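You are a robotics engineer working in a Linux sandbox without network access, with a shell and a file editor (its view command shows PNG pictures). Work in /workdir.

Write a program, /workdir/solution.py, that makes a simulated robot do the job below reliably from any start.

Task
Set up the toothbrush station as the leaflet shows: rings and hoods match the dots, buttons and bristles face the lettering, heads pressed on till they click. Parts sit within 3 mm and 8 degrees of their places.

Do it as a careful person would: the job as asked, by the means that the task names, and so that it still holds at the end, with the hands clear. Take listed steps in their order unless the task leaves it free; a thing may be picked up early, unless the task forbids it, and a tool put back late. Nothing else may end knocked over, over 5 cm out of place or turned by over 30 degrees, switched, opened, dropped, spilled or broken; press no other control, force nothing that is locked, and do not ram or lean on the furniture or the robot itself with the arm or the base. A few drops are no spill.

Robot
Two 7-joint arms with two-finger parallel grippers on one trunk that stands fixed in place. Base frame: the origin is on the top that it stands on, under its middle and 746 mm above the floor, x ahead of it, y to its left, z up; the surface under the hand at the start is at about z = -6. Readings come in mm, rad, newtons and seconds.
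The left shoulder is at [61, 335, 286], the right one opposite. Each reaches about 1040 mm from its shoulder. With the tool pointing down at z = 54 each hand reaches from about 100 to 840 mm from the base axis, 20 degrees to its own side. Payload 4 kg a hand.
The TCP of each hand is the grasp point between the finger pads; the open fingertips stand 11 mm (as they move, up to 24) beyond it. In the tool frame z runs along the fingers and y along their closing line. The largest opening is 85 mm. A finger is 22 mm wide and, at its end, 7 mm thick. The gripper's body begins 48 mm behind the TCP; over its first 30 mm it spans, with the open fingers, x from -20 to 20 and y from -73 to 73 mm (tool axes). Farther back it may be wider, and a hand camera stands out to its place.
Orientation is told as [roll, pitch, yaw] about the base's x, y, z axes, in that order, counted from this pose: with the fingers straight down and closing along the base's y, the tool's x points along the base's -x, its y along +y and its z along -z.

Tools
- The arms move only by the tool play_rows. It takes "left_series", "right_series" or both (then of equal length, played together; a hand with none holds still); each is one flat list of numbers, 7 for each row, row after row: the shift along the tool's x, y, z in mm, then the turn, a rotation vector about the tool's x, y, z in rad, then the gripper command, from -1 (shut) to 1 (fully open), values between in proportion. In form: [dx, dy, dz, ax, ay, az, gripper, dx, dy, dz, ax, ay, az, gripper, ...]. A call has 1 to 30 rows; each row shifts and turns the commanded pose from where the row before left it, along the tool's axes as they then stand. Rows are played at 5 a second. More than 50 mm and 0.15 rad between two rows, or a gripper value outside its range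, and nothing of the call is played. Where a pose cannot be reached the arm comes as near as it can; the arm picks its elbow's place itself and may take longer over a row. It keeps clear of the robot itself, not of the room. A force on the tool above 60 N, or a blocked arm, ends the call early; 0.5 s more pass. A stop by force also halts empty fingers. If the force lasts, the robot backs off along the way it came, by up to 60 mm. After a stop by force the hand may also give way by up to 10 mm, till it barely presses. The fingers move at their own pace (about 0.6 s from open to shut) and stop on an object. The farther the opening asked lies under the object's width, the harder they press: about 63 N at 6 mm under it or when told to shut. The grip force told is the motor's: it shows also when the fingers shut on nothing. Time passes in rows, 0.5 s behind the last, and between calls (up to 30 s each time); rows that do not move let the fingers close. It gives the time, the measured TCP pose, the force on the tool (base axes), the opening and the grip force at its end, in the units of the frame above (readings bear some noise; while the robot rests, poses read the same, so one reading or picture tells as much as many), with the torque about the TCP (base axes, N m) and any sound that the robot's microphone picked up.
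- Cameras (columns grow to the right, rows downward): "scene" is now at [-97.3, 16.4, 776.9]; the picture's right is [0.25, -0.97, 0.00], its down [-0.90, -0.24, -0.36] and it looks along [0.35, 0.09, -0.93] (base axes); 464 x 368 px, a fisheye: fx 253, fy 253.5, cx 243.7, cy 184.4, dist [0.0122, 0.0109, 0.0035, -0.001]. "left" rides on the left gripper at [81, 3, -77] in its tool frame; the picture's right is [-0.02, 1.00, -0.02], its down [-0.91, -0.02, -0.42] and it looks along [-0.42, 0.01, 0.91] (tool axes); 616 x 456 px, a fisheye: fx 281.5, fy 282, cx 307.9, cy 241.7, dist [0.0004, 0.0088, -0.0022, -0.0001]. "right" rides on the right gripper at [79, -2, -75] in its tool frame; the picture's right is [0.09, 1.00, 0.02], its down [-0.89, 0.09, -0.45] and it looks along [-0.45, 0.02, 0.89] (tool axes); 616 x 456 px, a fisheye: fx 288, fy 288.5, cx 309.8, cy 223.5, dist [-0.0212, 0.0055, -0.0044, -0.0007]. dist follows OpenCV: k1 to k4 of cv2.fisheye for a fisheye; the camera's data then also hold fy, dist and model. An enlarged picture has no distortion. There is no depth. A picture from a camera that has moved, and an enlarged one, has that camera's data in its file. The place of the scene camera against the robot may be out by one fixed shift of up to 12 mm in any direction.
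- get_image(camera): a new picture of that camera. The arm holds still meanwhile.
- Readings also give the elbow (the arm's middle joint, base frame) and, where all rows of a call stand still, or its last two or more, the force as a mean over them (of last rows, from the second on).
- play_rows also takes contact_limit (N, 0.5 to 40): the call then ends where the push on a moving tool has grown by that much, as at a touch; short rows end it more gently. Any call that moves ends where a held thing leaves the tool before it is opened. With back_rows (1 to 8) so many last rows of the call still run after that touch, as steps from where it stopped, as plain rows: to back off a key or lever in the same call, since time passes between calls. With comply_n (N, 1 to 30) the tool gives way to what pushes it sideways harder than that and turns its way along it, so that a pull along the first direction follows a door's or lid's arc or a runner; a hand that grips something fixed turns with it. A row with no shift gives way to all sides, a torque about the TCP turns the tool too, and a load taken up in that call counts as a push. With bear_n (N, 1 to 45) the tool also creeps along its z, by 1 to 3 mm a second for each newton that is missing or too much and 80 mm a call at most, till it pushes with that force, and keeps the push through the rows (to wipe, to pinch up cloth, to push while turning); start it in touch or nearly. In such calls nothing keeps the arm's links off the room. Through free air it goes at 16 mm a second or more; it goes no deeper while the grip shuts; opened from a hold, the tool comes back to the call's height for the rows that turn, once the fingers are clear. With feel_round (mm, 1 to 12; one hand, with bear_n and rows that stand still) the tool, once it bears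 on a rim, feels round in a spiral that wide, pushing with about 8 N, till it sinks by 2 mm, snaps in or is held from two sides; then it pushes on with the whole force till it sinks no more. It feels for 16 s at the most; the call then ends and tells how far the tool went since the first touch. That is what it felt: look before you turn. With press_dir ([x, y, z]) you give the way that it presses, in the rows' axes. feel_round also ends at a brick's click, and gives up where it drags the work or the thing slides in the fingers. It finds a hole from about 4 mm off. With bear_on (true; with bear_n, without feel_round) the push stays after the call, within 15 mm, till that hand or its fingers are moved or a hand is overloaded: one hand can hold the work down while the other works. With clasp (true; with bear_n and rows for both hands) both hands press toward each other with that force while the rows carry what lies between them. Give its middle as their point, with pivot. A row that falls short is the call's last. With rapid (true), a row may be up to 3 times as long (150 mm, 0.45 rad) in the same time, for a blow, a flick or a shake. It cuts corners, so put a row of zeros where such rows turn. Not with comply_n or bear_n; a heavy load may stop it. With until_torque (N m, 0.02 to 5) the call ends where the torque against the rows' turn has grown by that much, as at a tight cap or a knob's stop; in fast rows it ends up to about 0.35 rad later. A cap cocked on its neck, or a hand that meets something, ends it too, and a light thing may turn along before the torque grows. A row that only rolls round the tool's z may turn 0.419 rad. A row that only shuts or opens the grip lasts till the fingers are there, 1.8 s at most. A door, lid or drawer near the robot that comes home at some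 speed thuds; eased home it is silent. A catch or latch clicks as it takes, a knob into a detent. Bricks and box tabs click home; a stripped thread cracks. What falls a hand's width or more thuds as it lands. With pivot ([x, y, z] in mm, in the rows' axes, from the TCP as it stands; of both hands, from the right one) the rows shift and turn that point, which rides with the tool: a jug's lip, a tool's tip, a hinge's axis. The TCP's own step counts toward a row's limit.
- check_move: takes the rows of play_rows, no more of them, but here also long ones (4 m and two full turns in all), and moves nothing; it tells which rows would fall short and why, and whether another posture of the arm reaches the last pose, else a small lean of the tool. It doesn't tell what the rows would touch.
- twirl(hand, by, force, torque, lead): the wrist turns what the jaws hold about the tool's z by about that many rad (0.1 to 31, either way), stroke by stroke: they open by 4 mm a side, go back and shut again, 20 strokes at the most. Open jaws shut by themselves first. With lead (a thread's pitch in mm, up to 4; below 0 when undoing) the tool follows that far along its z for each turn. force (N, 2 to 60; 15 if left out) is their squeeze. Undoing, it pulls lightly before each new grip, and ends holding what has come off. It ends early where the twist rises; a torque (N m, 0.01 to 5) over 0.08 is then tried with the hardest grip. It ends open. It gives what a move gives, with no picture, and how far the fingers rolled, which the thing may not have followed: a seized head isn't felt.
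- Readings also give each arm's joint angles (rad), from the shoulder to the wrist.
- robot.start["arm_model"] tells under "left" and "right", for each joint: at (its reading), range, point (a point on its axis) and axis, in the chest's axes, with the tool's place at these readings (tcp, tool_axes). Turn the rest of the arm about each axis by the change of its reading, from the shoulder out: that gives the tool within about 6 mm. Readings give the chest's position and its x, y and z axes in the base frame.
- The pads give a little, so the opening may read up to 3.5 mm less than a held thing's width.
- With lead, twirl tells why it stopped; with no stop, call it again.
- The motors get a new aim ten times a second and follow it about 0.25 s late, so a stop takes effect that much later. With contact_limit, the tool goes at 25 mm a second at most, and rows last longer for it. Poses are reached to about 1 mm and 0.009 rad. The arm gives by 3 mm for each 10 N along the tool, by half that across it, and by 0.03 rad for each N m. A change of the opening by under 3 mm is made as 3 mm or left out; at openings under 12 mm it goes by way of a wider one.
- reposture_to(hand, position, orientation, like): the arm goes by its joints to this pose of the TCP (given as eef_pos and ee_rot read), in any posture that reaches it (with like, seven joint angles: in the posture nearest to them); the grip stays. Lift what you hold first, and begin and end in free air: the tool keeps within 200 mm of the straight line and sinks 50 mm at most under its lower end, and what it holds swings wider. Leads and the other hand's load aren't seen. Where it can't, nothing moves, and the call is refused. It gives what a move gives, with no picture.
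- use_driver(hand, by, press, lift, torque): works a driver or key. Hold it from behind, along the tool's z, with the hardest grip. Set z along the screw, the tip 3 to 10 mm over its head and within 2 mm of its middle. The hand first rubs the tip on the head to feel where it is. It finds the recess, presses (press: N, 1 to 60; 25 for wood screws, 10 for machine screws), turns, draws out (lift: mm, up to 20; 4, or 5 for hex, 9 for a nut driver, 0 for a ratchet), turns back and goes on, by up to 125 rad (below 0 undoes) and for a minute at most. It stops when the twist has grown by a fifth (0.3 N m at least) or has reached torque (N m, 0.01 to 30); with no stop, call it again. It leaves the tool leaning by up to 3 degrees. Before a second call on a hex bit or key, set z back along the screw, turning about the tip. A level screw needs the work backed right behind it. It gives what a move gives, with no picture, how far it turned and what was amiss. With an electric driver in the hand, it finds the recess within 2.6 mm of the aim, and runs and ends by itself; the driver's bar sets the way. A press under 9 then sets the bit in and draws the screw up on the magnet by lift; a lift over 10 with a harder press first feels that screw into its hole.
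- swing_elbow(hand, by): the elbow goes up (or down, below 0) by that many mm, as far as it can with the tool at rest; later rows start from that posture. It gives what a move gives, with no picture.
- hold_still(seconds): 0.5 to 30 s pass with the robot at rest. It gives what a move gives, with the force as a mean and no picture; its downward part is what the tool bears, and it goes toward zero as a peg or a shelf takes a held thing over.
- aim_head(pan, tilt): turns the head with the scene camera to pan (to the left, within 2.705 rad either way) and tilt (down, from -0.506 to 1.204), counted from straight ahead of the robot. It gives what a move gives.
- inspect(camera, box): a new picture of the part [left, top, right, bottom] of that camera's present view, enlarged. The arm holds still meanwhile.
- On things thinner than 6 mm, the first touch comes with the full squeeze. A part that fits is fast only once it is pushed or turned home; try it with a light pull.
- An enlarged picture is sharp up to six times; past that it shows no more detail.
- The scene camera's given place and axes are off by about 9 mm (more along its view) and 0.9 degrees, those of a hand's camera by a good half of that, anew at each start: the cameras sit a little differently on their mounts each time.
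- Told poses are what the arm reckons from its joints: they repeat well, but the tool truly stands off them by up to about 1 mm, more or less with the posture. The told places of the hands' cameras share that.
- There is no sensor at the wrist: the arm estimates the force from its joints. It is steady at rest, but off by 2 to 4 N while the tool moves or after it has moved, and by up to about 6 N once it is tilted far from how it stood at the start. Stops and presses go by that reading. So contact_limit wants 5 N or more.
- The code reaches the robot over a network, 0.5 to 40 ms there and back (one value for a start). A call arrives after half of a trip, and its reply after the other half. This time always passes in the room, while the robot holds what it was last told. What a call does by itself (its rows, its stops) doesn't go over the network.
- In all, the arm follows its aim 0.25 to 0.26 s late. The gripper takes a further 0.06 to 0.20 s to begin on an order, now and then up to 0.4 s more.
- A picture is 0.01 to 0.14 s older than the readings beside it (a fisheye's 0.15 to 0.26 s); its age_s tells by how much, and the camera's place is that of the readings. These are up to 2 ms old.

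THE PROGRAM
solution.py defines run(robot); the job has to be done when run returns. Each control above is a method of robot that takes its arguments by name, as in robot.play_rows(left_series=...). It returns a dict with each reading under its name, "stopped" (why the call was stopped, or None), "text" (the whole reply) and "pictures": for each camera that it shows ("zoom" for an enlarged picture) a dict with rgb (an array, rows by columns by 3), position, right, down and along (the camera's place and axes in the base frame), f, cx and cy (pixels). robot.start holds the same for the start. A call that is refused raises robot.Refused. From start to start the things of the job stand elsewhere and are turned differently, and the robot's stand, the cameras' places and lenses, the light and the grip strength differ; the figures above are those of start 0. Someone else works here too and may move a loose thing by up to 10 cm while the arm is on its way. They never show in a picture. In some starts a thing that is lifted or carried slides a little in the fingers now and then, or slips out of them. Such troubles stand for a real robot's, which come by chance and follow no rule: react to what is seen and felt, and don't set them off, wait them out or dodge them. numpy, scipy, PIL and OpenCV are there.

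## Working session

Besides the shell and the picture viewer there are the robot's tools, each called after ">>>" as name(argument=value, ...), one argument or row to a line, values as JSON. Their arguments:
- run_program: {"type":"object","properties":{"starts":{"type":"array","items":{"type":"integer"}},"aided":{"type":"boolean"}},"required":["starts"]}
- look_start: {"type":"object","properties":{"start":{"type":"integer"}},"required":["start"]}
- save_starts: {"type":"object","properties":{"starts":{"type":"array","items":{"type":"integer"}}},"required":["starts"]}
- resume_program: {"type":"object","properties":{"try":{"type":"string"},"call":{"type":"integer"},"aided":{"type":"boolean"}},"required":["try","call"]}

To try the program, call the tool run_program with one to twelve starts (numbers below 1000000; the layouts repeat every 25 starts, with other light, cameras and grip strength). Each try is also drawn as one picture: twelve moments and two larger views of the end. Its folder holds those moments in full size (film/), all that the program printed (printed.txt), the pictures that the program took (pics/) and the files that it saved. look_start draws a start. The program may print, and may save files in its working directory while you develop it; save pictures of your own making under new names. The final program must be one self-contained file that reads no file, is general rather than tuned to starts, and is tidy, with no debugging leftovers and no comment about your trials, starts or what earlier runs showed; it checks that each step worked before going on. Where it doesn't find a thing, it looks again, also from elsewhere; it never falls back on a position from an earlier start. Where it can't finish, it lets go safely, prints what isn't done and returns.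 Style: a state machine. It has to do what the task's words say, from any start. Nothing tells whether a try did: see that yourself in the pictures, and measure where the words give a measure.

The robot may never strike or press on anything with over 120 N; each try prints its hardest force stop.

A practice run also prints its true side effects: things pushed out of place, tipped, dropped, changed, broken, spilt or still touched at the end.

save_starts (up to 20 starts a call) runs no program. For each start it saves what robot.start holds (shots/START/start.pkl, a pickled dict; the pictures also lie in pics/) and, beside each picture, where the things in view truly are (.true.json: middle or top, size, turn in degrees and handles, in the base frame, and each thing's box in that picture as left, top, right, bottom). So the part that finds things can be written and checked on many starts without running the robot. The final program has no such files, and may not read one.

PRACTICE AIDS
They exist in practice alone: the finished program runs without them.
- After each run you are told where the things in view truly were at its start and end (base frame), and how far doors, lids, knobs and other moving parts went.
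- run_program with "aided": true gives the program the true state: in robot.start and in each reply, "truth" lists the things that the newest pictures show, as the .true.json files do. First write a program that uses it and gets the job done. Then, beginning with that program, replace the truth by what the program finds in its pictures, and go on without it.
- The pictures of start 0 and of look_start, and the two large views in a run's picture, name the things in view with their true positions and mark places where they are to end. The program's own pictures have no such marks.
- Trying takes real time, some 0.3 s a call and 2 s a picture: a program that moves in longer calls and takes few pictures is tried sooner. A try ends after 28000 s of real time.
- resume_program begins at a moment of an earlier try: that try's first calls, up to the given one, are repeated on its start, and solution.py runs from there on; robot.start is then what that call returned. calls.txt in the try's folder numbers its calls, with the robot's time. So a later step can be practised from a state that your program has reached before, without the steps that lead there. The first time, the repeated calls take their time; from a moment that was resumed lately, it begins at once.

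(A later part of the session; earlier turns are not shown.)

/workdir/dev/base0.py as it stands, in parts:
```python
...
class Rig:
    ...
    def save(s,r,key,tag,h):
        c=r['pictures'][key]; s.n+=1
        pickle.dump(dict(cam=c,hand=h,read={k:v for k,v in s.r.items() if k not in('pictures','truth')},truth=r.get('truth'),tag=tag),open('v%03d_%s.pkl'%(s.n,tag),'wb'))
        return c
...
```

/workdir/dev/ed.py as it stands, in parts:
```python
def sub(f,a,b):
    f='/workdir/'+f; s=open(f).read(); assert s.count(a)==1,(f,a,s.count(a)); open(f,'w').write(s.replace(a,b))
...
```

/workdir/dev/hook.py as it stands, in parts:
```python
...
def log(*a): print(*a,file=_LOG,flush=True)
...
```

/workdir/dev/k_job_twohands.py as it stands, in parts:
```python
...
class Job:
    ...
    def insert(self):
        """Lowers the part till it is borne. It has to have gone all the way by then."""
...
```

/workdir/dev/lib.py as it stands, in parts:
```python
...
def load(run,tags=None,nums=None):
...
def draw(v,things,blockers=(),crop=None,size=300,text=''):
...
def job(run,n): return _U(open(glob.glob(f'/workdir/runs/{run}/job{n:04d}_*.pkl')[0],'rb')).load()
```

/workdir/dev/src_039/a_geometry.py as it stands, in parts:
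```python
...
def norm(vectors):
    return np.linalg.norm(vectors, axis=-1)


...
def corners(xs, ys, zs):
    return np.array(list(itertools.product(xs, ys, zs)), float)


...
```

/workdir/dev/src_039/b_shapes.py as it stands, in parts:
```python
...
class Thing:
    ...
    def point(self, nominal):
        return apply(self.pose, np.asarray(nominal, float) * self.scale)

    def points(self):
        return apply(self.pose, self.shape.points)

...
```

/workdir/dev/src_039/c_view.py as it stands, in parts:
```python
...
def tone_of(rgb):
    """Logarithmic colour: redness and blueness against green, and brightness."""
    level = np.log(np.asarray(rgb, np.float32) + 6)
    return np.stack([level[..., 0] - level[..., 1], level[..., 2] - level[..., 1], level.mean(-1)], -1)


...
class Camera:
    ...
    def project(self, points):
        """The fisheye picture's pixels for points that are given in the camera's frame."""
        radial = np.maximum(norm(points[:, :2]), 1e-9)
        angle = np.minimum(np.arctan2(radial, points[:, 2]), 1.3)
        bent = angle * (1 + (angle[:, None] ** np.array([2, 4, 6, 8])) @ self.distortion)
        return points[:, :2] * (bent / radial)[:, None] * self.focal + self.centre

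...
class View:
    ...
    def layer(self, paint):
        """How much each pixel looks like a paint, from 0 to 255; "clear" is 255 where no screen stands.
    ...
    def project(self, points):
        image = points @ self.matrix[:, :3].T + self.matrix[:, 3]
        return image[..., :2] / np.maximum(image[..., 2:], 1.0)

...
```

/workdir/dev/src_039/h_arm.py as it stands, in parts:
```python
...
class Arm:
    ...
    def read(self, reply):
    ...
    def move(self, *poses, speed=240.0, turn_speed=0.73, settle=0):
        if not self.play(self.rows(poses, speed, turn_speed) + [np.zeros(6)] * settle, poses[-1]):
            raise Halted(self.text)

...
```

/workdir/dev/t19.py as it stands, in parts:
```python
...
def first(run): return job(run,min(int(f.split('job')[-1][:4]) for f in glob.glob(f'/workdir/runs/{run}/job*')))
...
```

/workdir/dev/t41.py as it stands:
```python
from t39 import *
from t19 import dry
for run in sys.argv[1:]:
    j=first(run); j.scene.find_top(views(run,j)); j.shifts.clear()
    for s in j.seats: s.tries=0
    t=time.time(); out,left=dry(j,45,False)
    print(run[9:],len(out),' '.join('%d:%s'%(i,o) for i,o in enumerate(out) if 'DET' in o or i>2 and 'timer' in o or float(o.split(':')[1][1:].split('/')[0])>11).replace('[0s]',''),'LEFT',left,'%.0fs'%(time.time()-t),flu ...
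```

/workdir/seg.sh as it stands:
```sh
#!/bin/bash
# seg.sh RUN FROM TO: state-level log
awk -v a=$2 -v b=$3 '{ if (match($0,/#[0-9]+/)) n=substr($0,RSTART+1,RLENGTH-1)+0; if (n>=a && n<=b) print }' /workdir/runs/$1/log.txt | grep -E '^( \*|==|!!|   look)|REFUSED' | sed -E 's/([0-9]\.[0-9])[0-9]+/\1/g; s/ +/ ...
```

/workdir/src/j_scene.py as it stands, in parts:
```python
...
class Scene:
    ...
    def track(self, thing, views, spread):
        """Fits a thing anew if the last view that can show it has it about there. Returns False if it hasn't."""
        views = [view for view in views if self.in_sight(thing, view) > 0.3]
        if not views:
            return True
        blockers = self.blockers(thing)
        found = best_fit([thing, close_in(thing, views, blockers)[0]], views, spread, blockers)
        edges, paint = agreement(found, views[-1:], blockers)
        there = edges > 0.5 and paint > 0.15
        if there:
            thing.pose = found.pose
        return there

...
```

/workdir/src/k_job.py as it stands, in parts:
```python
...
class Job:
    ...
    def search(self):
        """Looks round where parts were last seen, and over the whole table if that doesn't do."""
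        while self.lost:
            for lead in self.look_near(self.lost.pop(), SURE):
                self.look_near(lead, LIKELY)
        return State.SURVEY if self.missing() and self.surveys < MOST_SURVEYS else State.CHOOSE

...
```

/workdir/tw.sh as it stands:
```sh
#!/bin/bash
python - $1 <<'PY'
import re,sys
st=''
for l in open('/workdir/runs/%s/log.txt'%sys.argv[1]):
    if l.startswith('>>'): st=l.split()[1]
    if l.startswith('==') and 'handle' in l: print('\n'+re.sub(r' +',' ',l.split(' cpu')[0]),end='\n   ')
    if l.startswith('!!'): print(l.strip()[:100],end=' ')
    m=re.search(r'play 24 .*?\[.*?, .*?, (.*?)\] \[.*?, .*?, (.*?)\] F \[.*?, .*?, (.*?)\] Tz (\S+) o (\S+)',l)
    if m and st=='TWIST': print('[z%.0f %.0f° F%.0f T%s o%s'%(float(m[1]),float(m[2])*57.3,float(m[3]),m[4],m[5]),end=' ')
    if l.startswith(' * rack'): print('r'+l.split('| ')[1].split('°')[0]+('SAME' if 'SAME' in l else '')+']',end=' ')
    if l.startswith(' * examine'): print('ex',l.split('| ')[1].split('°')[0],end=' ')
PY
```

```bash
cd /workdir && ./seg.sh 039_start39 545 590 150 | cut -c1-150; ./seg.sh 039_start35 730 775 150 | grep -v track
```

```text
#546  * track green ring True [ 0.1 -0.3 -0.0] 0.0° [0.9 0.9 ] 
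== #546 yellow ring right cost 9.9 tilt 0.0 0.0 w 20.5 35 grasp [ 0. 0. 26.1] (225.3 -20.7 -2.7 | 0.0° lean 0.0°) cpu 1.2
#548  * track yellow ring True [ 0.0 -0.5 -0.0] 0.0° [0.7 0.5] 
#550  * track yellow ring False [0. 0. 0.] 0.0° [0.9 0.1] 
!! approach -> SEARCH #550 yellow ring ['yellow ring']
#553 #557 #561 #565 !! found yellow ring (225.6 -20.4 -2.7 | 0.0° lean 0.0°) 
== #565 yellow ring right cost 9.9 tilt 0.0 0.0 w 20.5 35 grasp [ 0. 0. 26.1] (225.6 -20.4 -2.7 | 0.0° lean 0.0°) cpu 1.2
#567  * track yellow ring True [-0.6 -0.5 -0.0] 0.0° [0.7 0.4] 
#569  * track yellow ring False [0. 0. 0.] 0.0° [0.9 0.1] 
!! approach -> SEARCH #569 yellow ring ['yellow ring']
#573 #577 #581 #585 !! found yellow ring (225.6 -20.4 -2.7 | 0.0° lean 0.0°) 
== #585 yellow ring right cost 9.9 tilt 0.0 0.0 w 20.5 35 grasp [ 0. 0. 26.1] (225.6 -20.4 -2.7 | 0.0° lean 0.0°) cpu 1.2
#587  * track yellow ring True [-0.3 -0.2 -0.0] 0.0° [0.7 0.4 ] 
#589  * track yellow ring True [ 0.0 -0.1 -0. ] -0.0° [0.9 0.1] 
#741 #742  * aim head foot [ 2.2 0.4 -0.7] rot [-0.1 1.1 0.3] [0.7 0.8] goal [-1.1 -0.1 -0.0]
 * insert head [ 0.3 -0.2 24.2] AIM clicks 0
!! insert -> AIM #744 head []
#746 #747  * aim head foot [-3.0 -0.2 2.8] rot [ 0.1 -3.8 -0.4] [0.7 0.8] goal [-1.2 0.1 -0.0]
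 * insert head [ 1.2 0.3 14.1] PRESS clicks 0
 * press head [ 0.9 -0.2 -0.9] RELEASE clicks 1
!! verify -> INSPECT #765 head []
#768 #771  * inspect head OK [-1.4 0.2 0. ] -1.7° lean 0.0° [0.9 0.9] 
 * inspect head OK [-0.8 0.2 0. ] -0.3° lean 0.0° [0.8 0.9] 
 * inspect head OK [-0.7 -0.3 0. ] 3.6° lean 0.0° [0.8 0.9] 
 * inspect head OK [-1.4 -0.8 0. ] 0.5° lean 0.0° [0.8 0.9 ] 
== #771 blue hood left cost 9.0 tilt 0.0 0.0 w 23.5 37 grasp [ 0. 0. 30.7] (227.1 -198.7 -5.8 | 29.1° lean 0.0°) cpu 0.2
```

```bash
cd /workdir && sed -n 32,43p src/c_view.py; grep -n "def agreement" -A22 src/e_fit.py; cd dev && cat > t50.py <<'EOF'
from t19 import *
from PIL import Image
run='039_start39'; j=job(run,546); p=j.move.part; ims=[]
for n in (548,550,553,557):
    v=load(run,nums=[n])[0]; u=v.project(p.points()); lo=(u.min(0)-12).astype(int); hi=(u.max(0)+12).astype(int)
    c=lambda im:cv2.resize(im[lo[1]:hi[1],lo[0]:hi[0]],(200,200))
    ims.append(np.vstack([c(v.raw),np.dstack([c(v.layer('yellow'))]*3)]))
    t=(tone_of(v.rgb)-v.camera.white)[lo[1]:hi[1],lo[0]:hi[0]].reshape(-1,3); t=t[t[:,1]<-0.3]
    print(n,'hue',np.percentile(np.degrees(np.arctan2(t[:,1],t[:,0]))%360,[10,50,90]),'sat',np.percentile(norm(t[:,:2]),[10,50,90]),v.camera.white)
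Image.fromarray(np.hstack(ims)).save('/tmp/a.png')
EOF
python t50.py
```

```text
def likenesses(tone):
    """For each paint, how much tones look like it. They are counted from the tone of the station's top."""
    red, blue, light = cv2.split(tone)
    saturation, angle = cv2.cartToPolar(red, blue, angleInDegrees=True)
    for paint, (hue, spread, vivid) in HUES.items():
        off = 180 - np.abs(np.abs(angle - hue) - 180)
        yield paint, ramp(off, spread + 5, spread - 5) * ramp(saturation, 0.75 * vivid, 1.25 * vivid)
    for paint, (redness, blueness, spread, too_dark, too_light) in GREYS.items():
        yield paint, (ramp(cv2.magnitude(red - redness, blue - blueness), spread + 0.03, spread - 0.03)
                      * ramp(light, too_dark - 0.15, too_dark + 0.15) * ramp(light, too_light + 0.15, too_light - 0.15))


145:def agreement(thing, views, blockers=()):
146-    """The shares of a thing's visible contour that lie on edges and that have its paint inside."""
147-    hits, paints = [], []
148-    for view in views:
149-        edge = contour(thing, view, blockers)
150-        if len(edge.points) < 6:
151-            continue
152-        offsets, strength = edges_near(view, edge, 1.5)
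153-        blur = blur_of(view, edge)
154-        hits += list((np.minimum(1.5 * strength, 1) * np.exp(-0.25 * (offsets / blur[:, None]) ** 2)).max(1))
155-        depth = (blur + 0.7) * view.pixels_per_mm(edge.points)
156-        if thing.paint in (*HUES, *GREYS):
157-            inside = view.project(edge.points) - edge.normals * depth[:, None]
158-            paints += list(view.share(thing.paint, inside)[edge.painted])
159-    return sum(hits) / (len(hits) + 3), sum(paints) / (len(paints) + 3)
160-
161-
162-def best_fit(guesses, views, spread, blockers=(), frame=None):
163-    """Fits each guess. Returns the one that the views bear out best with least change, the first if in doubt."""
164-    found = [fit(guess, views, spread, blockers, frame) for guess in guesses]
165-    scores = np.array([agreement(thing, views, blockers) for thing in found]) @ (1, 0.3)
166-    scores -= [0.02 * norm(thing.middle - guess.middle) for thing, guess in zip(found, guesses)]
167-    scores[0] += 0.04
548 hue [286.15 288.53 295.35] sat [0.45 0.76 0.95] [-0.09 -0.03  4.84]
550 hue [284.6  294.16 301.7 ] sat [0.4  0.63 0.84] [-0.09 -0.03  4.84]
553 hue [285.56 287.26 293.07] sat [0.47 0.84 0.96] [-0.09 -0.03  4.84]
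557 hue [286.02 293.29 297.17] sat [0.41 0.55 0.92] [-0.09 -0.03  4.84]
```

View /tmp/a.png

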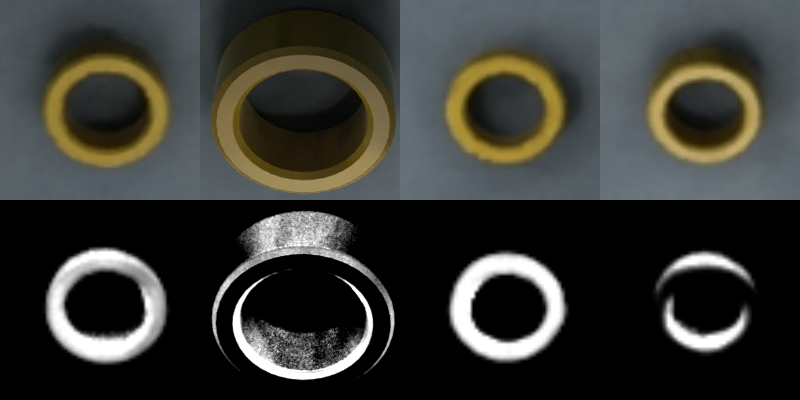

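```bash
cd /workdir && python - <<'EOF'
import sys; sys.path.insert(0,'dev')
from ed import *
sub('src/j_scene.py','there = edges > 0.5 and paint > 0.15','there = edges > (0.5 if paint > 0.15 else 0.8)')
EOF
python build.py dev/hook.py && rm -f log.txt && rm -rf dev/src_046 && cp -r src dev/src_046 && cd dev && python t41.py 038_start12 036_start57
```

```text
12 24 4:DET-handle:l9/0.0,0.0[3s](150 -140 -7 -90° lean 0) 5:timer:l10/0.5,0.5 LEFT [] 25s
57 24 7:TW-handle:l12/0.5,0.5 10:handle:l12/0.8,0.8 LEFT [] 11s
```

>>> run_program(
  starts=[15,16,17,18,19,61],
)

```text
start 15: the program ran to its end; ended at 1299 s after 841 calls; force stops 0; side effects: none; picture: runs/046_start15/film.png
truly, at the start (base frame, mm): toothbrush handle middle [178.0, 348.0, 81.0], turned 81.0 degrees; red ring middle [468.0, -133.0, -3.0], turned -47.0 degrees; red hood middle [602.0, -413.0, 8.0], turned 123.0 degrees; toothbrush handle middle [194.0, 294.0, 82.0], turned -176.0 degrees; yellow ring middle [531.0, -247.0, -3.0], turned -107.0 degrees; yellow hood middle [274.0, -395.0, 8.0], turned -91.0 degrees; toothbrush handle middle [210.0, 239.0, 83.0], turned -42.0 degrees; green ring middle [293.0, -547.0, -3.0], turned 152.0 degrees; green hood middle [214.0, -25.0, 8.0], turned -106.0 degrees; toothbrush handle middle [226.0, 185.0, 81.0], turned 15.0 degrees; blue ring middle [511.0, -203.0, -3.0], turned -132.0 degrees; blue hood middle [234.0, -261.0, 8.0], turned -122.0 degrees; rinsing beaker middle [445.0, 362.0, 33.0], turned -139.0 degrees; rinsing beaker middle [360.0, 334.0, 33.0], turned -156.0 degrees; floss tray middle [544.0, -403.0, 10.0], turned 110.0 degrees; sand timer middle [323.0, 272.0, 29.0], turned -128.0 degrees
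truly, at the end (base frame, mm): toothbrush handle middle [356.0, -3.0, 87.0], turned -78.0 degrees; red ring middle [355.0, -3.0, 140.0], turned 55.0 degrees; red hood middle [351.0, -4.0, 212.0], turned -78.0 degrees; toothbrush handle middle [366.0, -52.0, 87.0], turned -79.0 degrees; yellow ring middle [366.0, -52.0, 140.0], turned -50.0 degrees; yellow hood middle [361.0, -53.0, 212.0], turned -78.0 degrees; toothbrush handle middle [376.0, -102.0, 87.0], turned -79.0 degrees; green ring middle [376.0, -102.0, 140.0], turned -107.0 degrees; green hood middle [372.0, -102.0, 212.0], turned -78.0 degrees; toothbrush handle middle [387.0, -153.0, 87.0], turned -78.0 degrees; blue ring middle [388.0, -153.0, 140.0], turned -61.0 degrees; blue hood middle [383.0, -154.0, 212.0], turned -78.0 degrees; rinsing beaker middle [315.0, 50.0, 45.0], turned 172.0 degrees; rinsing beaker middle [371.0, -217.0, 45.0], turned 145.0 degrees; floss tray middle [301.0, -61.0, 22.0], turned -79.0 degrees; sand timer middle [323.0, -163.0, 42.0], turned 169.0 degrees
The toothbrush station is set up.

start 16: the program ran to its end; ended at 1421 s after 917 calls; force stops 0; side effects: none; picture: runs/046_start16/film.png
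truly, at the start (base frame, mm): toothbrush handle middle [311.0, 570.0, 81.0], turned 20.0 degrees; red ring middle [260.0, -106.0, 14.0], turned 87.0 degrees; red hood middle [491.0, -217.0, 13.0], turned -15.0 degrees; toothbrush handle middle [302.0, 517.0, 81.0], turned -1.0 degrees; yellow ring middle [182.0, -156.0, 14.0], turned -164.0 degrees; yellow hood middle [192.0, -329.0, 13.0], turned -129.0 degrees; toothbrush handle middle [294.0, 465.0, 81.0], turned -131.0 degrees; green ring middle [157.0, -51.0, 4.0], turned -83.0 degrees; green hood middle [242.0, 173.0, 13.0], turned 145.0 degrees; toothbrush handle middle [286.0, 413.0, 81.0], turned -127.0 degrees; blue ring middle [343.0, -323.0, 4.0], turned 93.0 degrees; blue hood middle [384.0, -67.0, 13.0], turned 133.0 degrees; rinsing beaker middle [664.0, 349.0, 36.0], turned 23.0 degrees; rinsing beaker middle [530.0, 635.0, 36.0], turned 95.0 degrees; floss tray middle [362.0, -222.0, 16.0], turned -119.0 degrees; sand timer middle [482.0, 375.0, 34.0], turned -18.0 degrees
truly, at the end (base frame, mm): toothbrush handle middle [366.0, 73.0, 87.0], turned -96.0 degrees; red ring middle [381.0, 214.0, 136.0], turned -159.0 degrees; red hood middle [377.0, 215.0, 204.0], turned 83.0 degrees; toothbrush handle middle [381.0, 214.0, 87.0], turned -96.0 degrees; yellow ring middle [376.0, 167.0, 136.0], turned 84.0 degrees; yellow hood middle [371.0, 167.0, 204.0], turned 84.0 degrees; toothbrush handle middle [372.0, 121.0, 87.0], turned -96.0 degrees; green ring middle [372.0, 121.0, 136.0], turned -29.0 degrees; green hood middle [368.0, 121.0, 204.0], turned 84.0 degrees; toothbrush handle middle [376.0, 167.0, 87.0], turned -96.0 degrees; blue ring middle [365.0, 73.0, 136.0], turned 148.0 degrees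; blue hood middle [362.0, 73.0, 204.0], turned 84.0 degrees; rinsing beaker middle [334.0, 20.0, 48.0], turned -73.0 degrees; rinsing beaker middle [361.0, 274.0, 48.0], turned 59.0 degrees; floss tray middle [316.0, 179.0, 27.0], turned -96.0 degrees; sand timer middle [305.0, 83.0, 45.0], turned -69.0 degrees
The toothbrush station is set up.

start 17: the program ran to its end; ended at 1262 s after 846 calls; force stops 0; side effects: none; picture: runs/046_start17/film.png
truly, at the start (base frame, mm): toothbrush handle middle [261.0, 379.0, 79.0], turned -75.0 degrees; red ring middle [135.0, -391.0, -1.0], turned -36.0 degrees; red hood middle [154.0, -264.0, 9.0], turned 48.0 degrees; toothbrush handle middle [248.0, 327.0, 79.0], turned 174.0 degrees; yellow ring middle [406.0, -191.0, -1.0], turned -137.0 degrees; yellow hood middle [199.0, -101.0, 9.0], turned 90.0 degrees; toothbrush handle middle [235.0, 274.0, 79.0], turned 154.0 degrees; green ring middle [364.0, -239.0, 9.0], turned 140.0 degrees; green hood middle [225.0, -29.0, 9.0], turned -76.0 degrees; toothbrush handle middle [222.0, 222.0, 80.0], turned -136.0 degrees; blue hood middle [407.0, -379.0, 9.0], turned -68.0 degrees; rinsing beaker middle [448.0, 448.0, 33.0], turned 85.0 degrees; rinsing beaker middle [565.0, 320.0, 33.0], turned -128.0 degrees; floss tray middle [511.0, -358.0, 12.0], turned 35.0 degrees; sand timer middle [406.0, 365.0, 30.0], turned 96.0 degrees; brush head middle [349.0, -257.0, 43.0], turned -81.0 degrees
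truly, at the end (base frame, mm): toothbrush handle middle [378.0, -14.0, 85.0], turned -99.0 degrees; red ring middle [392.0, 83.0, 135.0], turned 149.0 degrees; red hood middle [388.0, 83.0, 204.0], turned -99.0 degrees; toothbrush handle middle [385.0, 34.0, 85.0], turned -99.0 degrees; yellow ring middle [385.0, 34.0, 135.0], turned -142.0 degrees; yellow hood middle [381.0, 34.0, 204.0], turned 81.0 degrees; toothbrush handle middle [392.0, 83.0, 85.0], turned -98.0 degrees; green ring middle [377.0, -14.0, 135.0], turned 146.0 degrees; green hood middle [374.0, -12.0, 204.0], turned -99.0 degrees; toothbrush handle middle [370.0, -61.0, 85.0], turned -100.0 degrees; blue ring middle [370.0, -62.0, 135.0], turned 67.0 degrees; blue hood middle [366.0, -60.0, 204.0], turned 80.0 degrees; rinsing beaker middle [376.0, 144.0, 45.0], turned 46.0 degrees; rinsing beaker middle [335.0, -113.0, 45.0], turned 178.0 degrees; floss tray middle [324.0, 50.0, 23.0], turned -99.0 degrees; sand timer middle [308.0, -47.0, 42.0], turned 42.0 degrees
The toothbrush station is set up.

start 18: the program ran to its end; ended at 1374 s after 885 calls; force stops 0; side effects: none; picture: runs/046_start18/film.png
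truly, at the start (base frame, mm): toothbrush handle middle [103.0, 214.0, 76.0], turned -92.0 degrees; red ring middle [385.0, -83.0, -1.0], turned 9.0 degrees; red hood middle [426.0, -511.0, 3.0], turned -7.0 degrees; toothbrush handle middle [104.0, 161.0, 76.0], turned 105.0 degrees; yellow ring middle [273.0, -393.0, 8.0], turned -174.0 degrees; yellow hood middle [482.0, -461.0, 8.0], turned -17.0 degrees; toothbrush handle middle [105.0, 108.0, 78.0], turned 168.0 degrees; green ring middle [217.0, -594.0, -1.0], turned 129.0 degrees; green hood middle [169.0, -215.0, 8.0], turned -178.0 degrees; toothbrush handle middle [106.0, 55.0, 76.0], turned -120.0 degrees; blue ring middle [298.0, -561.0, -1.0], turned 98.0 degrees; blue hood middle [166.0, -386.0, 8.0], turned 48.0 degrees; rinsing beaker middle [330.0, 134.0, 31.0], turned -158.0 degrees; rinsing beaker middle [166.0, -103.0, 31.0], turned -9.0 degrees; floss tray middle [496.0, -377.0, 10.0], turned 20.0 degrees; sand timer middle [159.0, 294.0, 28.0], turned -151.0 degrees
truly, at the end (base frame, mm): toothbrush handle middle [306.0, -88.0, 82.0], turned -84.0 degrees; red ring middle [302.0, -43.0, 131.0], turned 45.0 degrees; red hood middle [298.0, -42.0, 198.0], turned 96.0 degrees; toothbrush handle middle [302.0, -42.0, 82.0], turned -84.0 degrees; yellow ring middle [306.0, -88.0, 131.0], turned -47.0 degrees; yellow hood middle [303.0, -88.0, 198.0], turned 95.0 degrees; toothbrush handle middle [312.0, -135.0, 82.0], turned -85.0 degrees; green ring middle [312.0, -135.0, 131.0], turned -105.0 degrees; green hood middle [307.0, -136.0, 198.0], turned 95.0 degrees; toothbrush handle middle [316.0, -182.0, 82.0], turned -84.0 degrees; blue ring middle [315.0, -183.0, 131.0], turned -139.0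 degrees; blue hood middle [312.0, -183.0, 198.0], turned 96.0 degrees; rinsing beaker middle [271.0, 13.0, 43.0], turned 179.0 degrees; rinsing beaker middle [294.0, -241.0, 43.0], turned -4.0 degrees; floss tray middle [245.0, -90.0, 22.0], turned 95.0 degrees; sand timer middle [254.0, -186.0, 40.0], turned -85.0 degrees
The toothbrush station is set up.

start 19: the program ran to its end; ended at 1381 s after 921 calls; force stops 0; side effects: none; picture: runs/046_start19/film.png
truly, at the start (base frame, mm): toothbrush handle middle [221.0, 339.0, 84.0], turned 31.0 degrees; red ring middle [404.0, -151.0, 2.0], turned 127.0 degrees; red hood middle [509.0, -447.0, 12.0], turned 39.0 degrees; toothbrush handle middle [237.0, 288.0, 80.0], turned -129.0 degrees; yellow hood middle [504.0, -393.0, 12.0], turned -67.0 degrees; toothbrush handle middle [254.0, 238.0, 80.0], turned -69.0 degrees; green ring middle [90.0, -431.0, 2.0], turned 85.0 degrees; green hood middle [196.0, -137.0, 12.0], turned 5.0 degrees; toothbrush handle middle [270.0, 187.0, 80.0], turned 137.0 degrees; blue ring middle [263.0, -397.0, 12.0], turned -56.0 degrees; blue hood middle [146.0, -390.0, 12.0], turned -162.0 degrees; rinsing beaker middle [376.0, 260.0, 35.0], turned 93.0 degrees; rinsing beaker middle [66.0, 185.0, 35.0], turned 100.0 degrees; floss tray middle [443.0, -357.0, 14.0], turned 109.0 degrees; sand timer middle [152.0, 158.0, 32.0], turned 145.0 degrees; brush head middle [373.0, -370.0, 45.0], turned -80.0 degrees
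truly, at the end (base frame, mm): toothbrush handle middle [323.0, -48.0, 86.0], turned -84.0 degrees; red ring middle [323.0, -48.0, 135.0], turned 26.0 degrees; red hood middle [319.0, -48.0, 202.0], turned 96.0 degrees; toothbrush handle middle [328.0, -95.0, 86.0], turned -84.0 degrees; yellow ring middle [327.0, -96.0, 135.0], turned -153.0 degrees; yellow hood middle [324.0, -95.0, 202.0], turned 97.0 degrees; toothbrush handle middle [333.0, -144.0, 86.0], turned -84.0 degrees; green ring middle [333.0, -144.0, 135.0], turned 92.0 degrees; green hood middle [329.0, -145.0, 202.0], turned -83.0 degrees; toothbrush handle middle [339.0, -190.0, 86.0], turned -84.0 degrees; blue ring middle [339.0, -190.0, 135.0], turned 25.0 degrees; blue hood middle [336.0, -191.0, 202.0], turned 96.0 degrees; rinsing beaker middle [319.0, -249.0, 46.0], turned -35.0 degrees; rinsing beaker middle [291.0, 4.0, 46.0], turned -139.0 degrees; floss tray middle [266.0, -98.0, 25.0], turned -84.0 degrees; sand timer middle [277.0, -194.0, 43.0], turned 1.0 degrees
The toothbrush station is set up.

start 61: the program ran to its end; ended at 1552 s after 1000 calls; force stops 0; side effects: none; picture: runs/046_start61/film.png
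truly, at the start (base frame, mm): toothbrush handle middle [227.0, 442.0, 84.0], turned 140.0 degrees; red ring middle [412.0, -193.0, 1.0], turned -65.0 degrees; red hood middle [237.0, -490.0, 11.0], turned -89.0 degrees; toothbrush handle middle [220.0, 386.0, 83.0], turned 4.0 degrees; yellow ring middle [12.0, -209.0, 1.0], turned -45.0 degrees; yellow hood middle [484.0, -288.0, 11.0], turned -169.0 degrees; toothbrush handle middle [213.0, 331.0, 83.0], turned 74.0 degrees; green ring middle [158.0, -159.0, 1.0], turned -41.0 degrees; green hood middle [507.0, -244.0, 11.0], turned 117.0 degrees; toothbrush handle middle [207.0, 275.0, 86.0], turned 115.0 degrees; blue ring middle [65.0, -120.0, 1.0], turned 45.0 degrees; blue hood middle [182.0, -425.0, 11.0], turned 78.0 degrees; rinsing beaker middle [139.0, 195.0, 36.0], turned 26.0 degrees; rinsing beaker middle [420.0, 440.0, 36.0], turned 86.0 degrees; floss tray middle [465.0, -374.0, 14.0], turned -160.0 degrees; sand timer middle [146.0, 383.0, 33.0], turned -62.0 degrees
truly, at the end (base frame, mm): toothbrush handle middle [302.0, 84.0, 89.0], turned -84.0 degrees; red ring middle [302.0, 84.0, 141.0], turned 61.0 degrees; red hood middle [298.0, 84.0, 212.0], turned -84.0 degrees; toothbrush handle middle [314.0, -16.0, 89.0], turned -84.0 degrees; yellow ring middle [308.0, 34.0, 141.0], turned -13.0 degrees; yellow hood middle [304.0, 34.0, 212.0], turned -84.0 degrees; toothbrush handle middle [318.0, -65.0, 89.0], turned -83.0 degrees; green ring middle [314.0, -16.0, 141.0], turned -20.0 degrees; green hood middle [309.0, -15.0, 212.0], turned -84.0 degrees; toothbrush handle middle [308.0, 34.0, 89.0], turned -84.0 degrees; blue ring middle [318.0, -65.0, 141.0], turned -8.0 degrees;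 blue hood middle [314.0, -65.0, 213.0], turned -84.0 degrees; rinsing beaker middle [269.0, 143.0, 48.0], turned 3.0 degrees; rinsing beaker middle [298.0, -128.0, 48.0], turned 8.0 degrees; floss tray middle [243.0, 33.0, 26.0], turned -84.0 degrees; sand timer middle [254.0, -69.0, 45.0], turned 27.0 degrees
The toothbrush station is set up.
```

```bash
cd /workdir && python rep.py 046 1500
```

```text
## 046_start15
SLIP carry#614; found head (420 -27 1 | 79/92); DET#664 head l43; DET#685 head r25; insert>AIM#788; wall 1449 cpu 185
## 046_start16
approach>SEARCH#121; found tray (405 -271 -1 | 61/0); DET#772 head r18; wall 1528 cpu 146
## 046_start17
wall 1396 cpu 131
## 046_start18
SLIP lift#391; found handle (104 105 -0 | -177/0)
SLIP lift#445; found handle (103 105 -0 | -177/0); DET#834 red hood r23; wall 1462 cpu 148
## 046_start19
DET#93 red ring r9
SLIP carry#171; found beaker (156 98 19 | 50/87); DET#209 beaker l29; DET#748 head r19; wall 1529 cpu 179
## 046_start61
approach>SEARCH#303; found handle (206 447 1 | 86/0); DET#373 handle l15; DET#398 handle l14; approach>SEARCH#887; found green hood (456 -253 -4 | 110/0)
SLIP carry#953; found red hood (111 92 5 | 105/90); wall 1659 cpu 176
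```

```bash
cd /workdir && ls runs/046_start17 | grep -v -E '^(v[0-9]|job)'; ls runs/046_start17/film | head -20; grep -h ' \* inspect' runs/046_*/log.txt | python -c "
import sys,re,numpy as np,collections
D=collections.defaultdict(list)
for l in sys.stdin:
    m=re.search(r'inspect (?:\w+ )?(\w+) (OK|BAD !!) \[(.*?)\] (\S+)° lean (\S+)°',l)
    D[m[1]].append((np.linalg.norm([float(x) for x in m[3].split()]),abs(float(m[4])),float(m[5]),m[2]!='OK'))
for k,v in D.items(): v=np.array(v); print(k,len(v),'mean',v.mean(0).round(1),'max',v.max(0).round(1))
"
```

```text
calls.txt
film
film.png
log.txt
pics
printed.txt
solution.py
00_0s.png
01_56s.png
02_93s.png
03_163s.png
04_229s.png
05_319s.png
06_401s.png
07_560s.png
08_772s.png
09_964s.png
10_1131s.png
11_1262s.png
timer 6 mean [0.7 0.  0.  0. ] max [1. 0. 0. 0.]
tray 6 mean [0.6 0.2 0.  0. ] max [0.7 0.4 0.  0. ]
beaker 12 mean [0.8 0.  0.  0. ] max [1.6 0.  0.  0. ]
handle 24 mean [1.  0.4 0.  0. ] max [1.8 1.2 0.  0. ]
ring 24 mean [1. 0. 0. 0.] max [1.4 0.  0.  0. ]
head 24 mean [1.2 1.2 0.  0. ] max [1.8 5.7 0.  0. ]
hood 24 mean [1.  1.2 0.  0. ] max [1.6 4.8 0.  0. ]
```

```bash
cd /workdir && python -c "
from PIL import Image
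im=Image.open('runs/046_start17/film.png'); print(im.size); im.thumbnail((1200,1200)); im.save('/tmp/a.png')"
```

```text
(1280, 1000)
```

View /tmp/a.png

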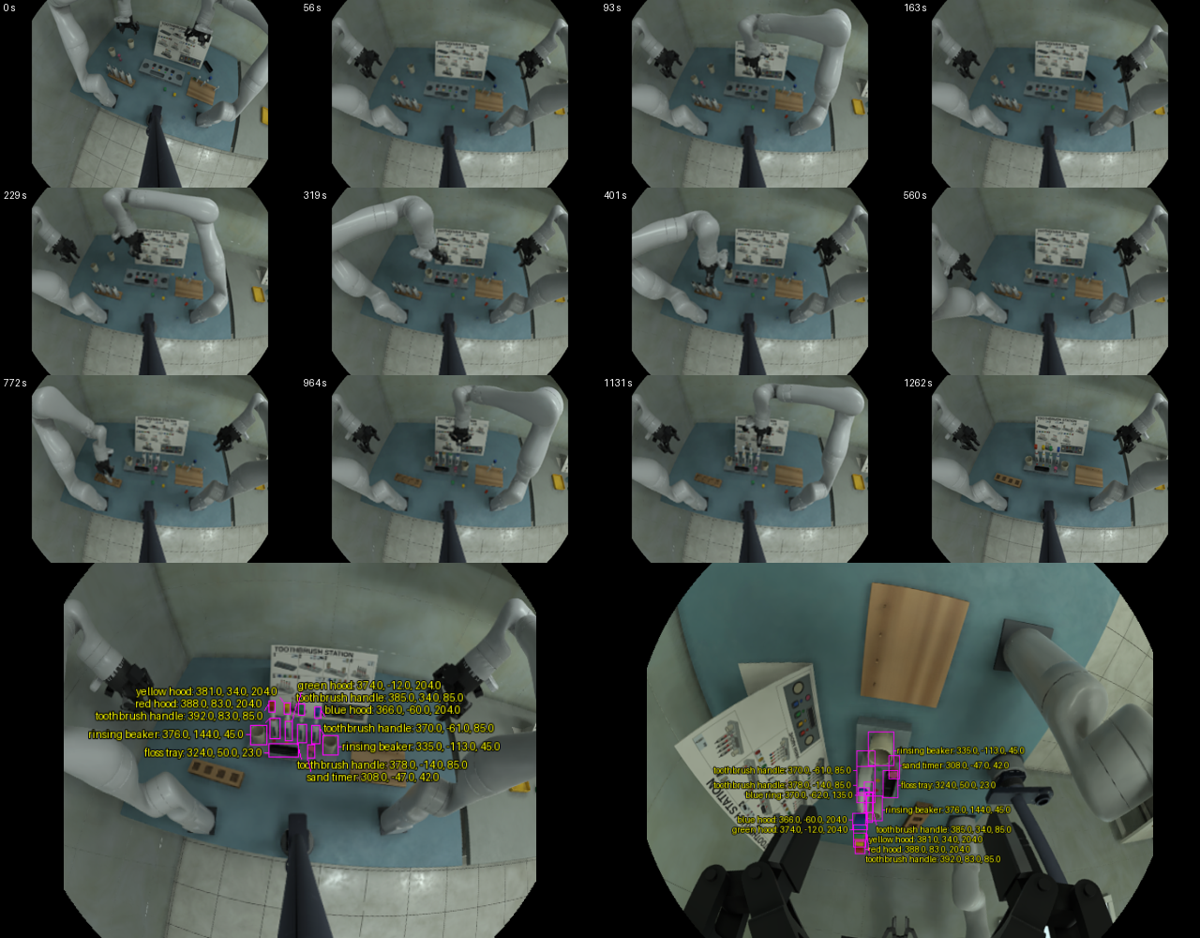

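```bash
cd /workdir/dev && cat t37.py; cat > chk.py <<'EOF'
# close views of the end state: after heads (bristles, buttons) and after hoods
from t19 import *
from PIL import Image
import re
ims=[]
for d in sorted(glob.glob('/workdir/runs/%s_*'%sys.argv[1])):
    run=d.split('/')[-1]; log=open(d+'/log.txt').read(); j=first(run); S=j.scene.station
    n=[int(x) for x in re.findall(r'look #(\d+) INSPECT head',log)][-1]
    v=load(run,nums=[n])[0]
    P=S.point(corners((-110,110),(-50,25),(30,215)))
    ims.append(draw(v,[],crop=P,size=400,text=run))
    print(run,'clicks',len(re.findall(r'press head.*clicks [1-9]',log)),'order',' '.join(k for k,_ in itertools.groupby(m.split()[-1] for m in re.findall(r'== #\d+ ([a-z ]+?)  (?:left|right)',log))))
ims+=[ims[0]*0]*(-len(ims)%3)
Image.fromarray(np.vstack([np.hstack(ims[i:i+3]) for i in range(0,len(ims),3)])).save('/tmp/a.png')
EOF
python chk.py 046
```

```text
from lib import *
from t19 import first
from PIL import Image
ims=[]
for run in sys.argv[1:]:
    j=first(run); L=j.scene.props['leaflet']
    c=L.point([(-210,151,261),(210,151,261),(210,2,4),(-210,2,4)]); P=np.linspace(np.linspace(c[0],c[1],8),np.linspace(c[3],c[2],8),8).reshape(-1,3)
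    V=load(run,['SURVEY'],range(0,120)); nrm=unit(np.cross(c[1]-c[0],c[0]-c[3]))
    v=max(V,key=lambda v:v.shows(P).mean()**4*v.pixels_per_mm(c.mean(0))*abs(unit(v.eye-c.mean(0))@nrm))
    H=cv2.getPerspectiveTransform(v.project(c).astype(np.float32),np.float32([(0,0),(600,0),(600,420),(0,420)]))
    ims.append(gain(cv2.warpPerspective(v.raw,H,(600,420))))
while len(ims)%2: ims.append(ims[0]*0)
Image.fromarray(np.vstack([np.hstack(ims[i:i+2]) for i in range(0,len(ims),2)])).save('/tmp/a.png')
046_start15 clicks 4 order timer tray beaker handle ring head hood
046_start16 clicks 4 order timer tray beaker handle ring head hood
046_start17 clicks 4 order timer tray beaker handle ring head hood
046_start18 clicks 4 order timer tray beaker handle ring head hood
046_start19 clicks 4 order timer tray beaker handle ring head hood
046_start61 clicks 4 order tray timer beaker handle ring head hood
```

View /tmp/a.png

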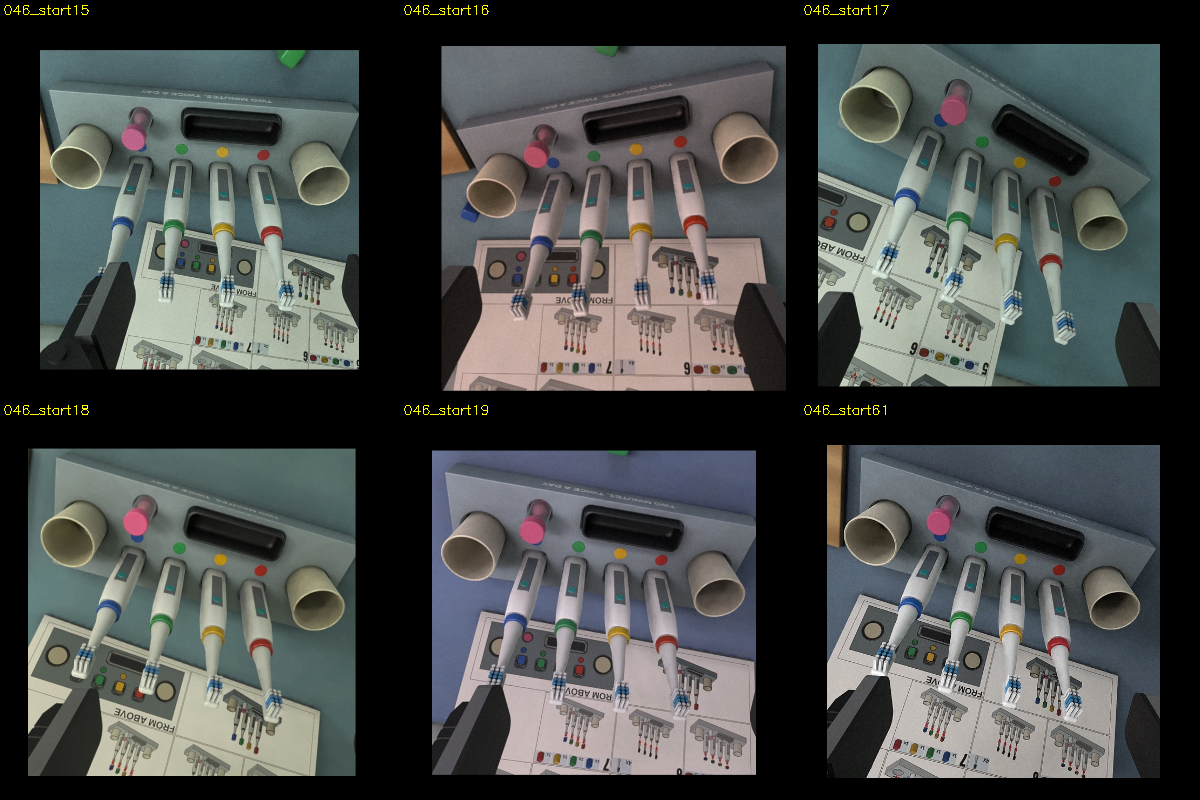

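```bash
cd /workdir/dev && python t37.py 046_start15 046_start16 046_start17 046_start18 046_start19 046_start61 && python -c "
from PIL import Image
im=Image.open('/tmp/a.png'); im.resize((1000,1050),Image.LANCZOS).save('/tmp/a.png')"
```

```text
(no output)
```

View /tmp/a.png

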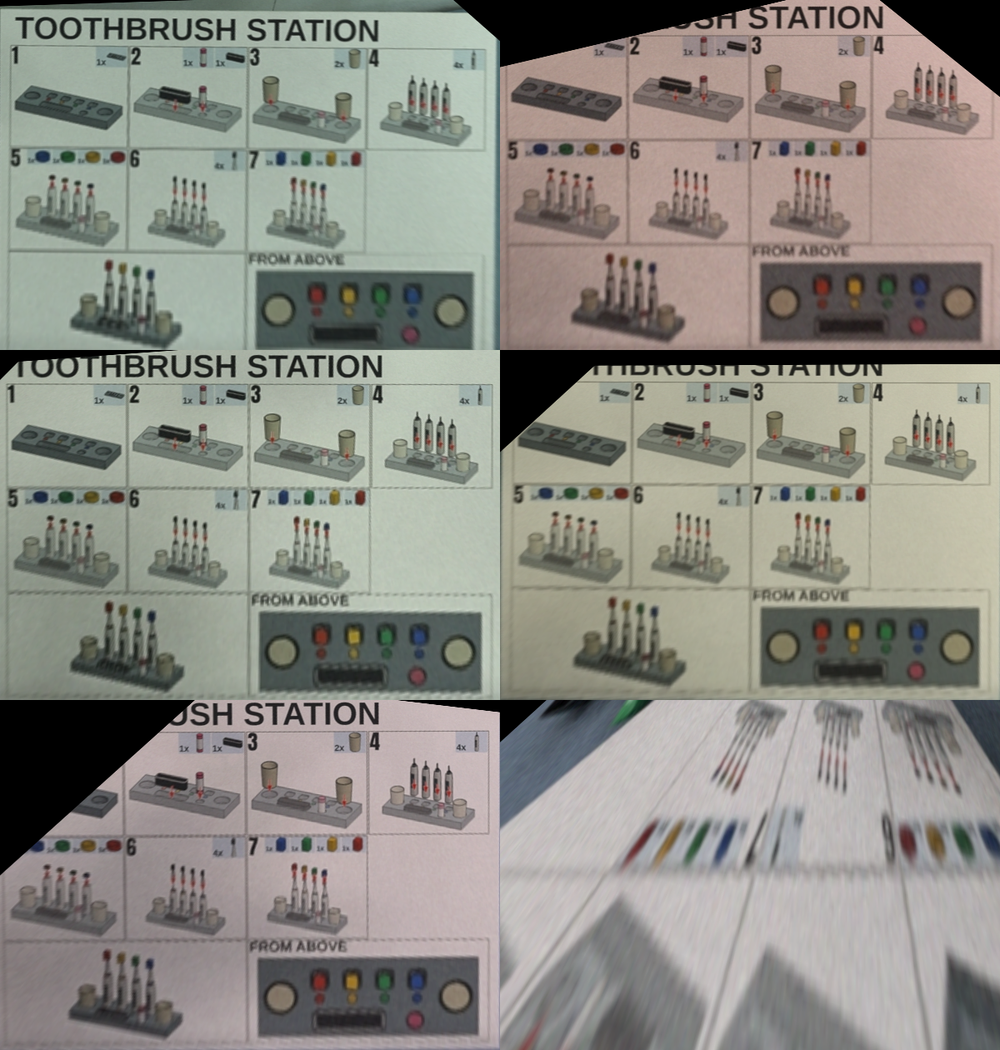

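```bash
cd /workdir && ./tw.sh 046_start61 | cut -c1-420 | head -24; echo; ./tw.sh 046_start18 | cut -c1-330 | sed -n 2,22p
```

```text
r83.1] r83.1] ex 74.7 
== #145 handle TWIST left cost 15.9 tilt 0.25 0.25 w 23.8 38 grasp [ -0. 3.21 141.79] (221.7 383.5 1.6 | 5.3° lean 0.0°)
   [z144 -92° F39 T0.13 o23.1 r83.1] [z143 -99° F40 T0.08 o23.1 r83.1] r83.1] ex -2.2 
== #190 handle TWIST left cost 16.5 tilt 0.25 0.25 w 25.2 39 grasp [ 0. 3.2 131.7] (220.6 384.7 1.9 | -2.2° lean 0.0°)
   [z133 81° F33 T0.03 o24.7 r83.0] r83.0] ex -9.0 
== #230 handle TWIST left cost 14.4 tilt 0.00 0.00 w 23.8 38 grasp [ 0. -0. 142.19] (227.7 443.6 2.1 | 139.0° lean 0.0°)
   [z143 -141° F33 T0.73 o23.1 r78.0] [z144 -150° F32 T0.13 o23.7 r76.0] [z144 -154° F38 T0.09 o23.1 r85.1] [z144 -166° F37 T0.18 o23.1 r86.3] [z144 -178° F37 T0.29 o23.1 r87.5] [z143 171° F32 T0.21 o23.7 r88.8] r88.9] ex -41.2 
== #297 handle TWIST left cost 17.3 tilt 0.00 0.00 w 26.8 34 grasp [ -0. -0. 142.02] (226.0 441.5 2.1 | -41.2° lean 0.0°)
   !! approach -> SEARCH #303 handle ['handle'] !! found handle (206.5 447.5 1.8 | 86.4° lean 0.0°) 
== #319 handle TWIST left cost 11.5 tilt 0.65 0.65 w 29.0 43 grasp [ -7.66 -0. 115.24] (203.6 278.9 2.3 | 120.6° lean 0.0°)
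   [z117 110° F37 T-0.23 o28.9 r88.9] [z117 98° F33 T0.14 o28.9 r88.8] [z117 87° F33 T0.11 o28.9 r88.9] r88.8] ex 86.3 
== #373 handle DETOUR !! left cost 15.6 tilt 0.80 0.80 w 28.2 35 grasp [ 9.12 0. 128.05] (206.3 387.5 1.9 | -3.2° lean 0.0°)
   
== #398 handle DETOUR !! left cost 14.3 tilt 0.25 0.25 w 23.8 31 grasp [ 0. -3.21 141.79] (205.2 334.3 2.5 | 80.5° lean 0.0°)
   ex 30.3 
== #533 handle left cost 9.1 tilt 0.00 0.00 w 26.0 40 grasp [ 0. -0. 118.03] (289.8 240.5 -4.3 | 30.3° lean 0.0°)
   
== #553 handle left cost 10.8 tilt 0.00 0.00 w 29.0 43 grasp [ 0. 0. 117.82] (330.8 339.9 -4.2 | -90.3° lean 0.1°)
   
== #573 handle left cost 14.0 tilt 0.50 0.50 w 29.0 43 grasp [ -6.07 -0. 116.27] (203.6 278.8 2.3 | 86.3° lean 0.0°)
   
== #596 handle left cost 16.9 tilt 0.65 0.65 w 25.2 39 grasp [ 0. -7.82 129.47] (207.1 448.1 1.8 | 85.1° lean 0.0°)
   !! approach -> SEARCH #887 green hood ['green hood'] !! found green hood (456.1 -253.3 -4.3 | 110.2° lean 0.0°) !! EXC carry #953 Halted ['heard: thud', 'stopped in row 21 (right hand): the held thing left the to !! recover -> SEARCH #955 red hood ['red hood'] !! found red hood (111.5 92.5 5.0 | 105.1° lean 90.2°) 

== #216 handle TWIST left cost 10.8 tilt 0.00 0.00 w 23.9 38 grasp [ -0. 0. 125.92] (104.1 108.8 -0.3 | 168.0° lean 0.0°)
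   [z121 86° F25 T0.01 o23.9 r91.1] [z119 93° F25 T0.0 o24.4 r91.3] r91.3] ex -176.9 
== #265 handle TWIST left cost 12.7 tilt 0.00 0.00 w 23.9 38 grasp [ -0. 0. 125.92] (106.5 54.5 -0.5 | -119.9° lean 0.0°)
   [z124 161° F24 T-0.05 o23.7 r91.4] [z122 172° F26 T-0.06 o23.7 r91.5] [z121 -176° F26 T0.08 o23.9 r91.6] r91.6] ex -87.7 
== #312 handle TWIST left cost 11.7 tilt 0.25 0.25 w 27.5 42 grasp [ -3.16 -0. 112.02] (104.2 158.9 -0.4 | 106.3° lean 0.0°)
   [z107 98° F23 T0.03 o27.1 r91.6] [z103 89° F24 T0.01 o27.1 r91.5] r91.5] ex 90.1 
== #356 handle left cost 12.3 tilt 0.00 0.00 w 27.5 42 grasp [ 0. 0. 112.41] (106.6 53.2 -0.5 | -87.8° lean 0.0°)
   
== #381 handle left cost 16.7 tilt 0.00 0.00 w 25.4 32 grasp [ 0. 0. 135.32] (104.5 105.8 -0.4 | -176.6° lean 0.0°)
   !! EXC lift #391 Halted ['stopped in row 3 (left hand): the held thing left the tool; the commanded  !! recover -> SEARCH #393 handle ['handle'] !! found handle (104.0 105.5 -0.5 | -177.0° lean 0.0°) r91.4] ex -176.8 
== #432 handle left cost 16.2 tilt 0.00 0.00 w 25.4 32 grasp [ 0. 0. 135.32] (104.0 105.4 -0.6 | -176.8° lean 0.0°)
   !! EXC lift #445 Halted ['stopped in row 6 (left hand): the held thing left the tool; the commanded  !! recover -> SEARCH #447 handle ['handle'] !! found handle (103.5 105.1 -0.5 | -177.8° lean 0.0°) r91.4] ex -177.6 
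== #486 handle left cost 15.9 tilt 0.00 0.00 w 25.4 32 grasp [ 0. 0. 135.32] (103.6 105.1 -0.6 | -177.6° lean 0.0°)
   
== #511 handle left cost 18.4 tilt 0.80 0.80 w 23.9 31 grasp [ -0. 9.32 121.98] (103.0 211.4 -0.4 | -91.8° lean 0.0°)
   
== #536 handle left cost 17.8 tilt 0.50 0.50 w 22.6 37 grasp [ 0. -6.26 133.87] (103.9 159.9 -0.5 | 90.0° lean 0.0°)
   
```

```bash
cd /workdir && grep -h '= leaflet' runs/046_start61/log.txt runs/038_start11/log.txt | cut -c1-80; diff <(cat dev/src_046/*.py) <(cat src/*.py) | wc -l
```

```text
 = leaflet (610.6 53.9 -4.3 | 92.3° lean 0.0°) 0.958 
 = leaflet (431.8 62.9 -3.9 | -87.7° lean 0.0°) 1.04 
0
```

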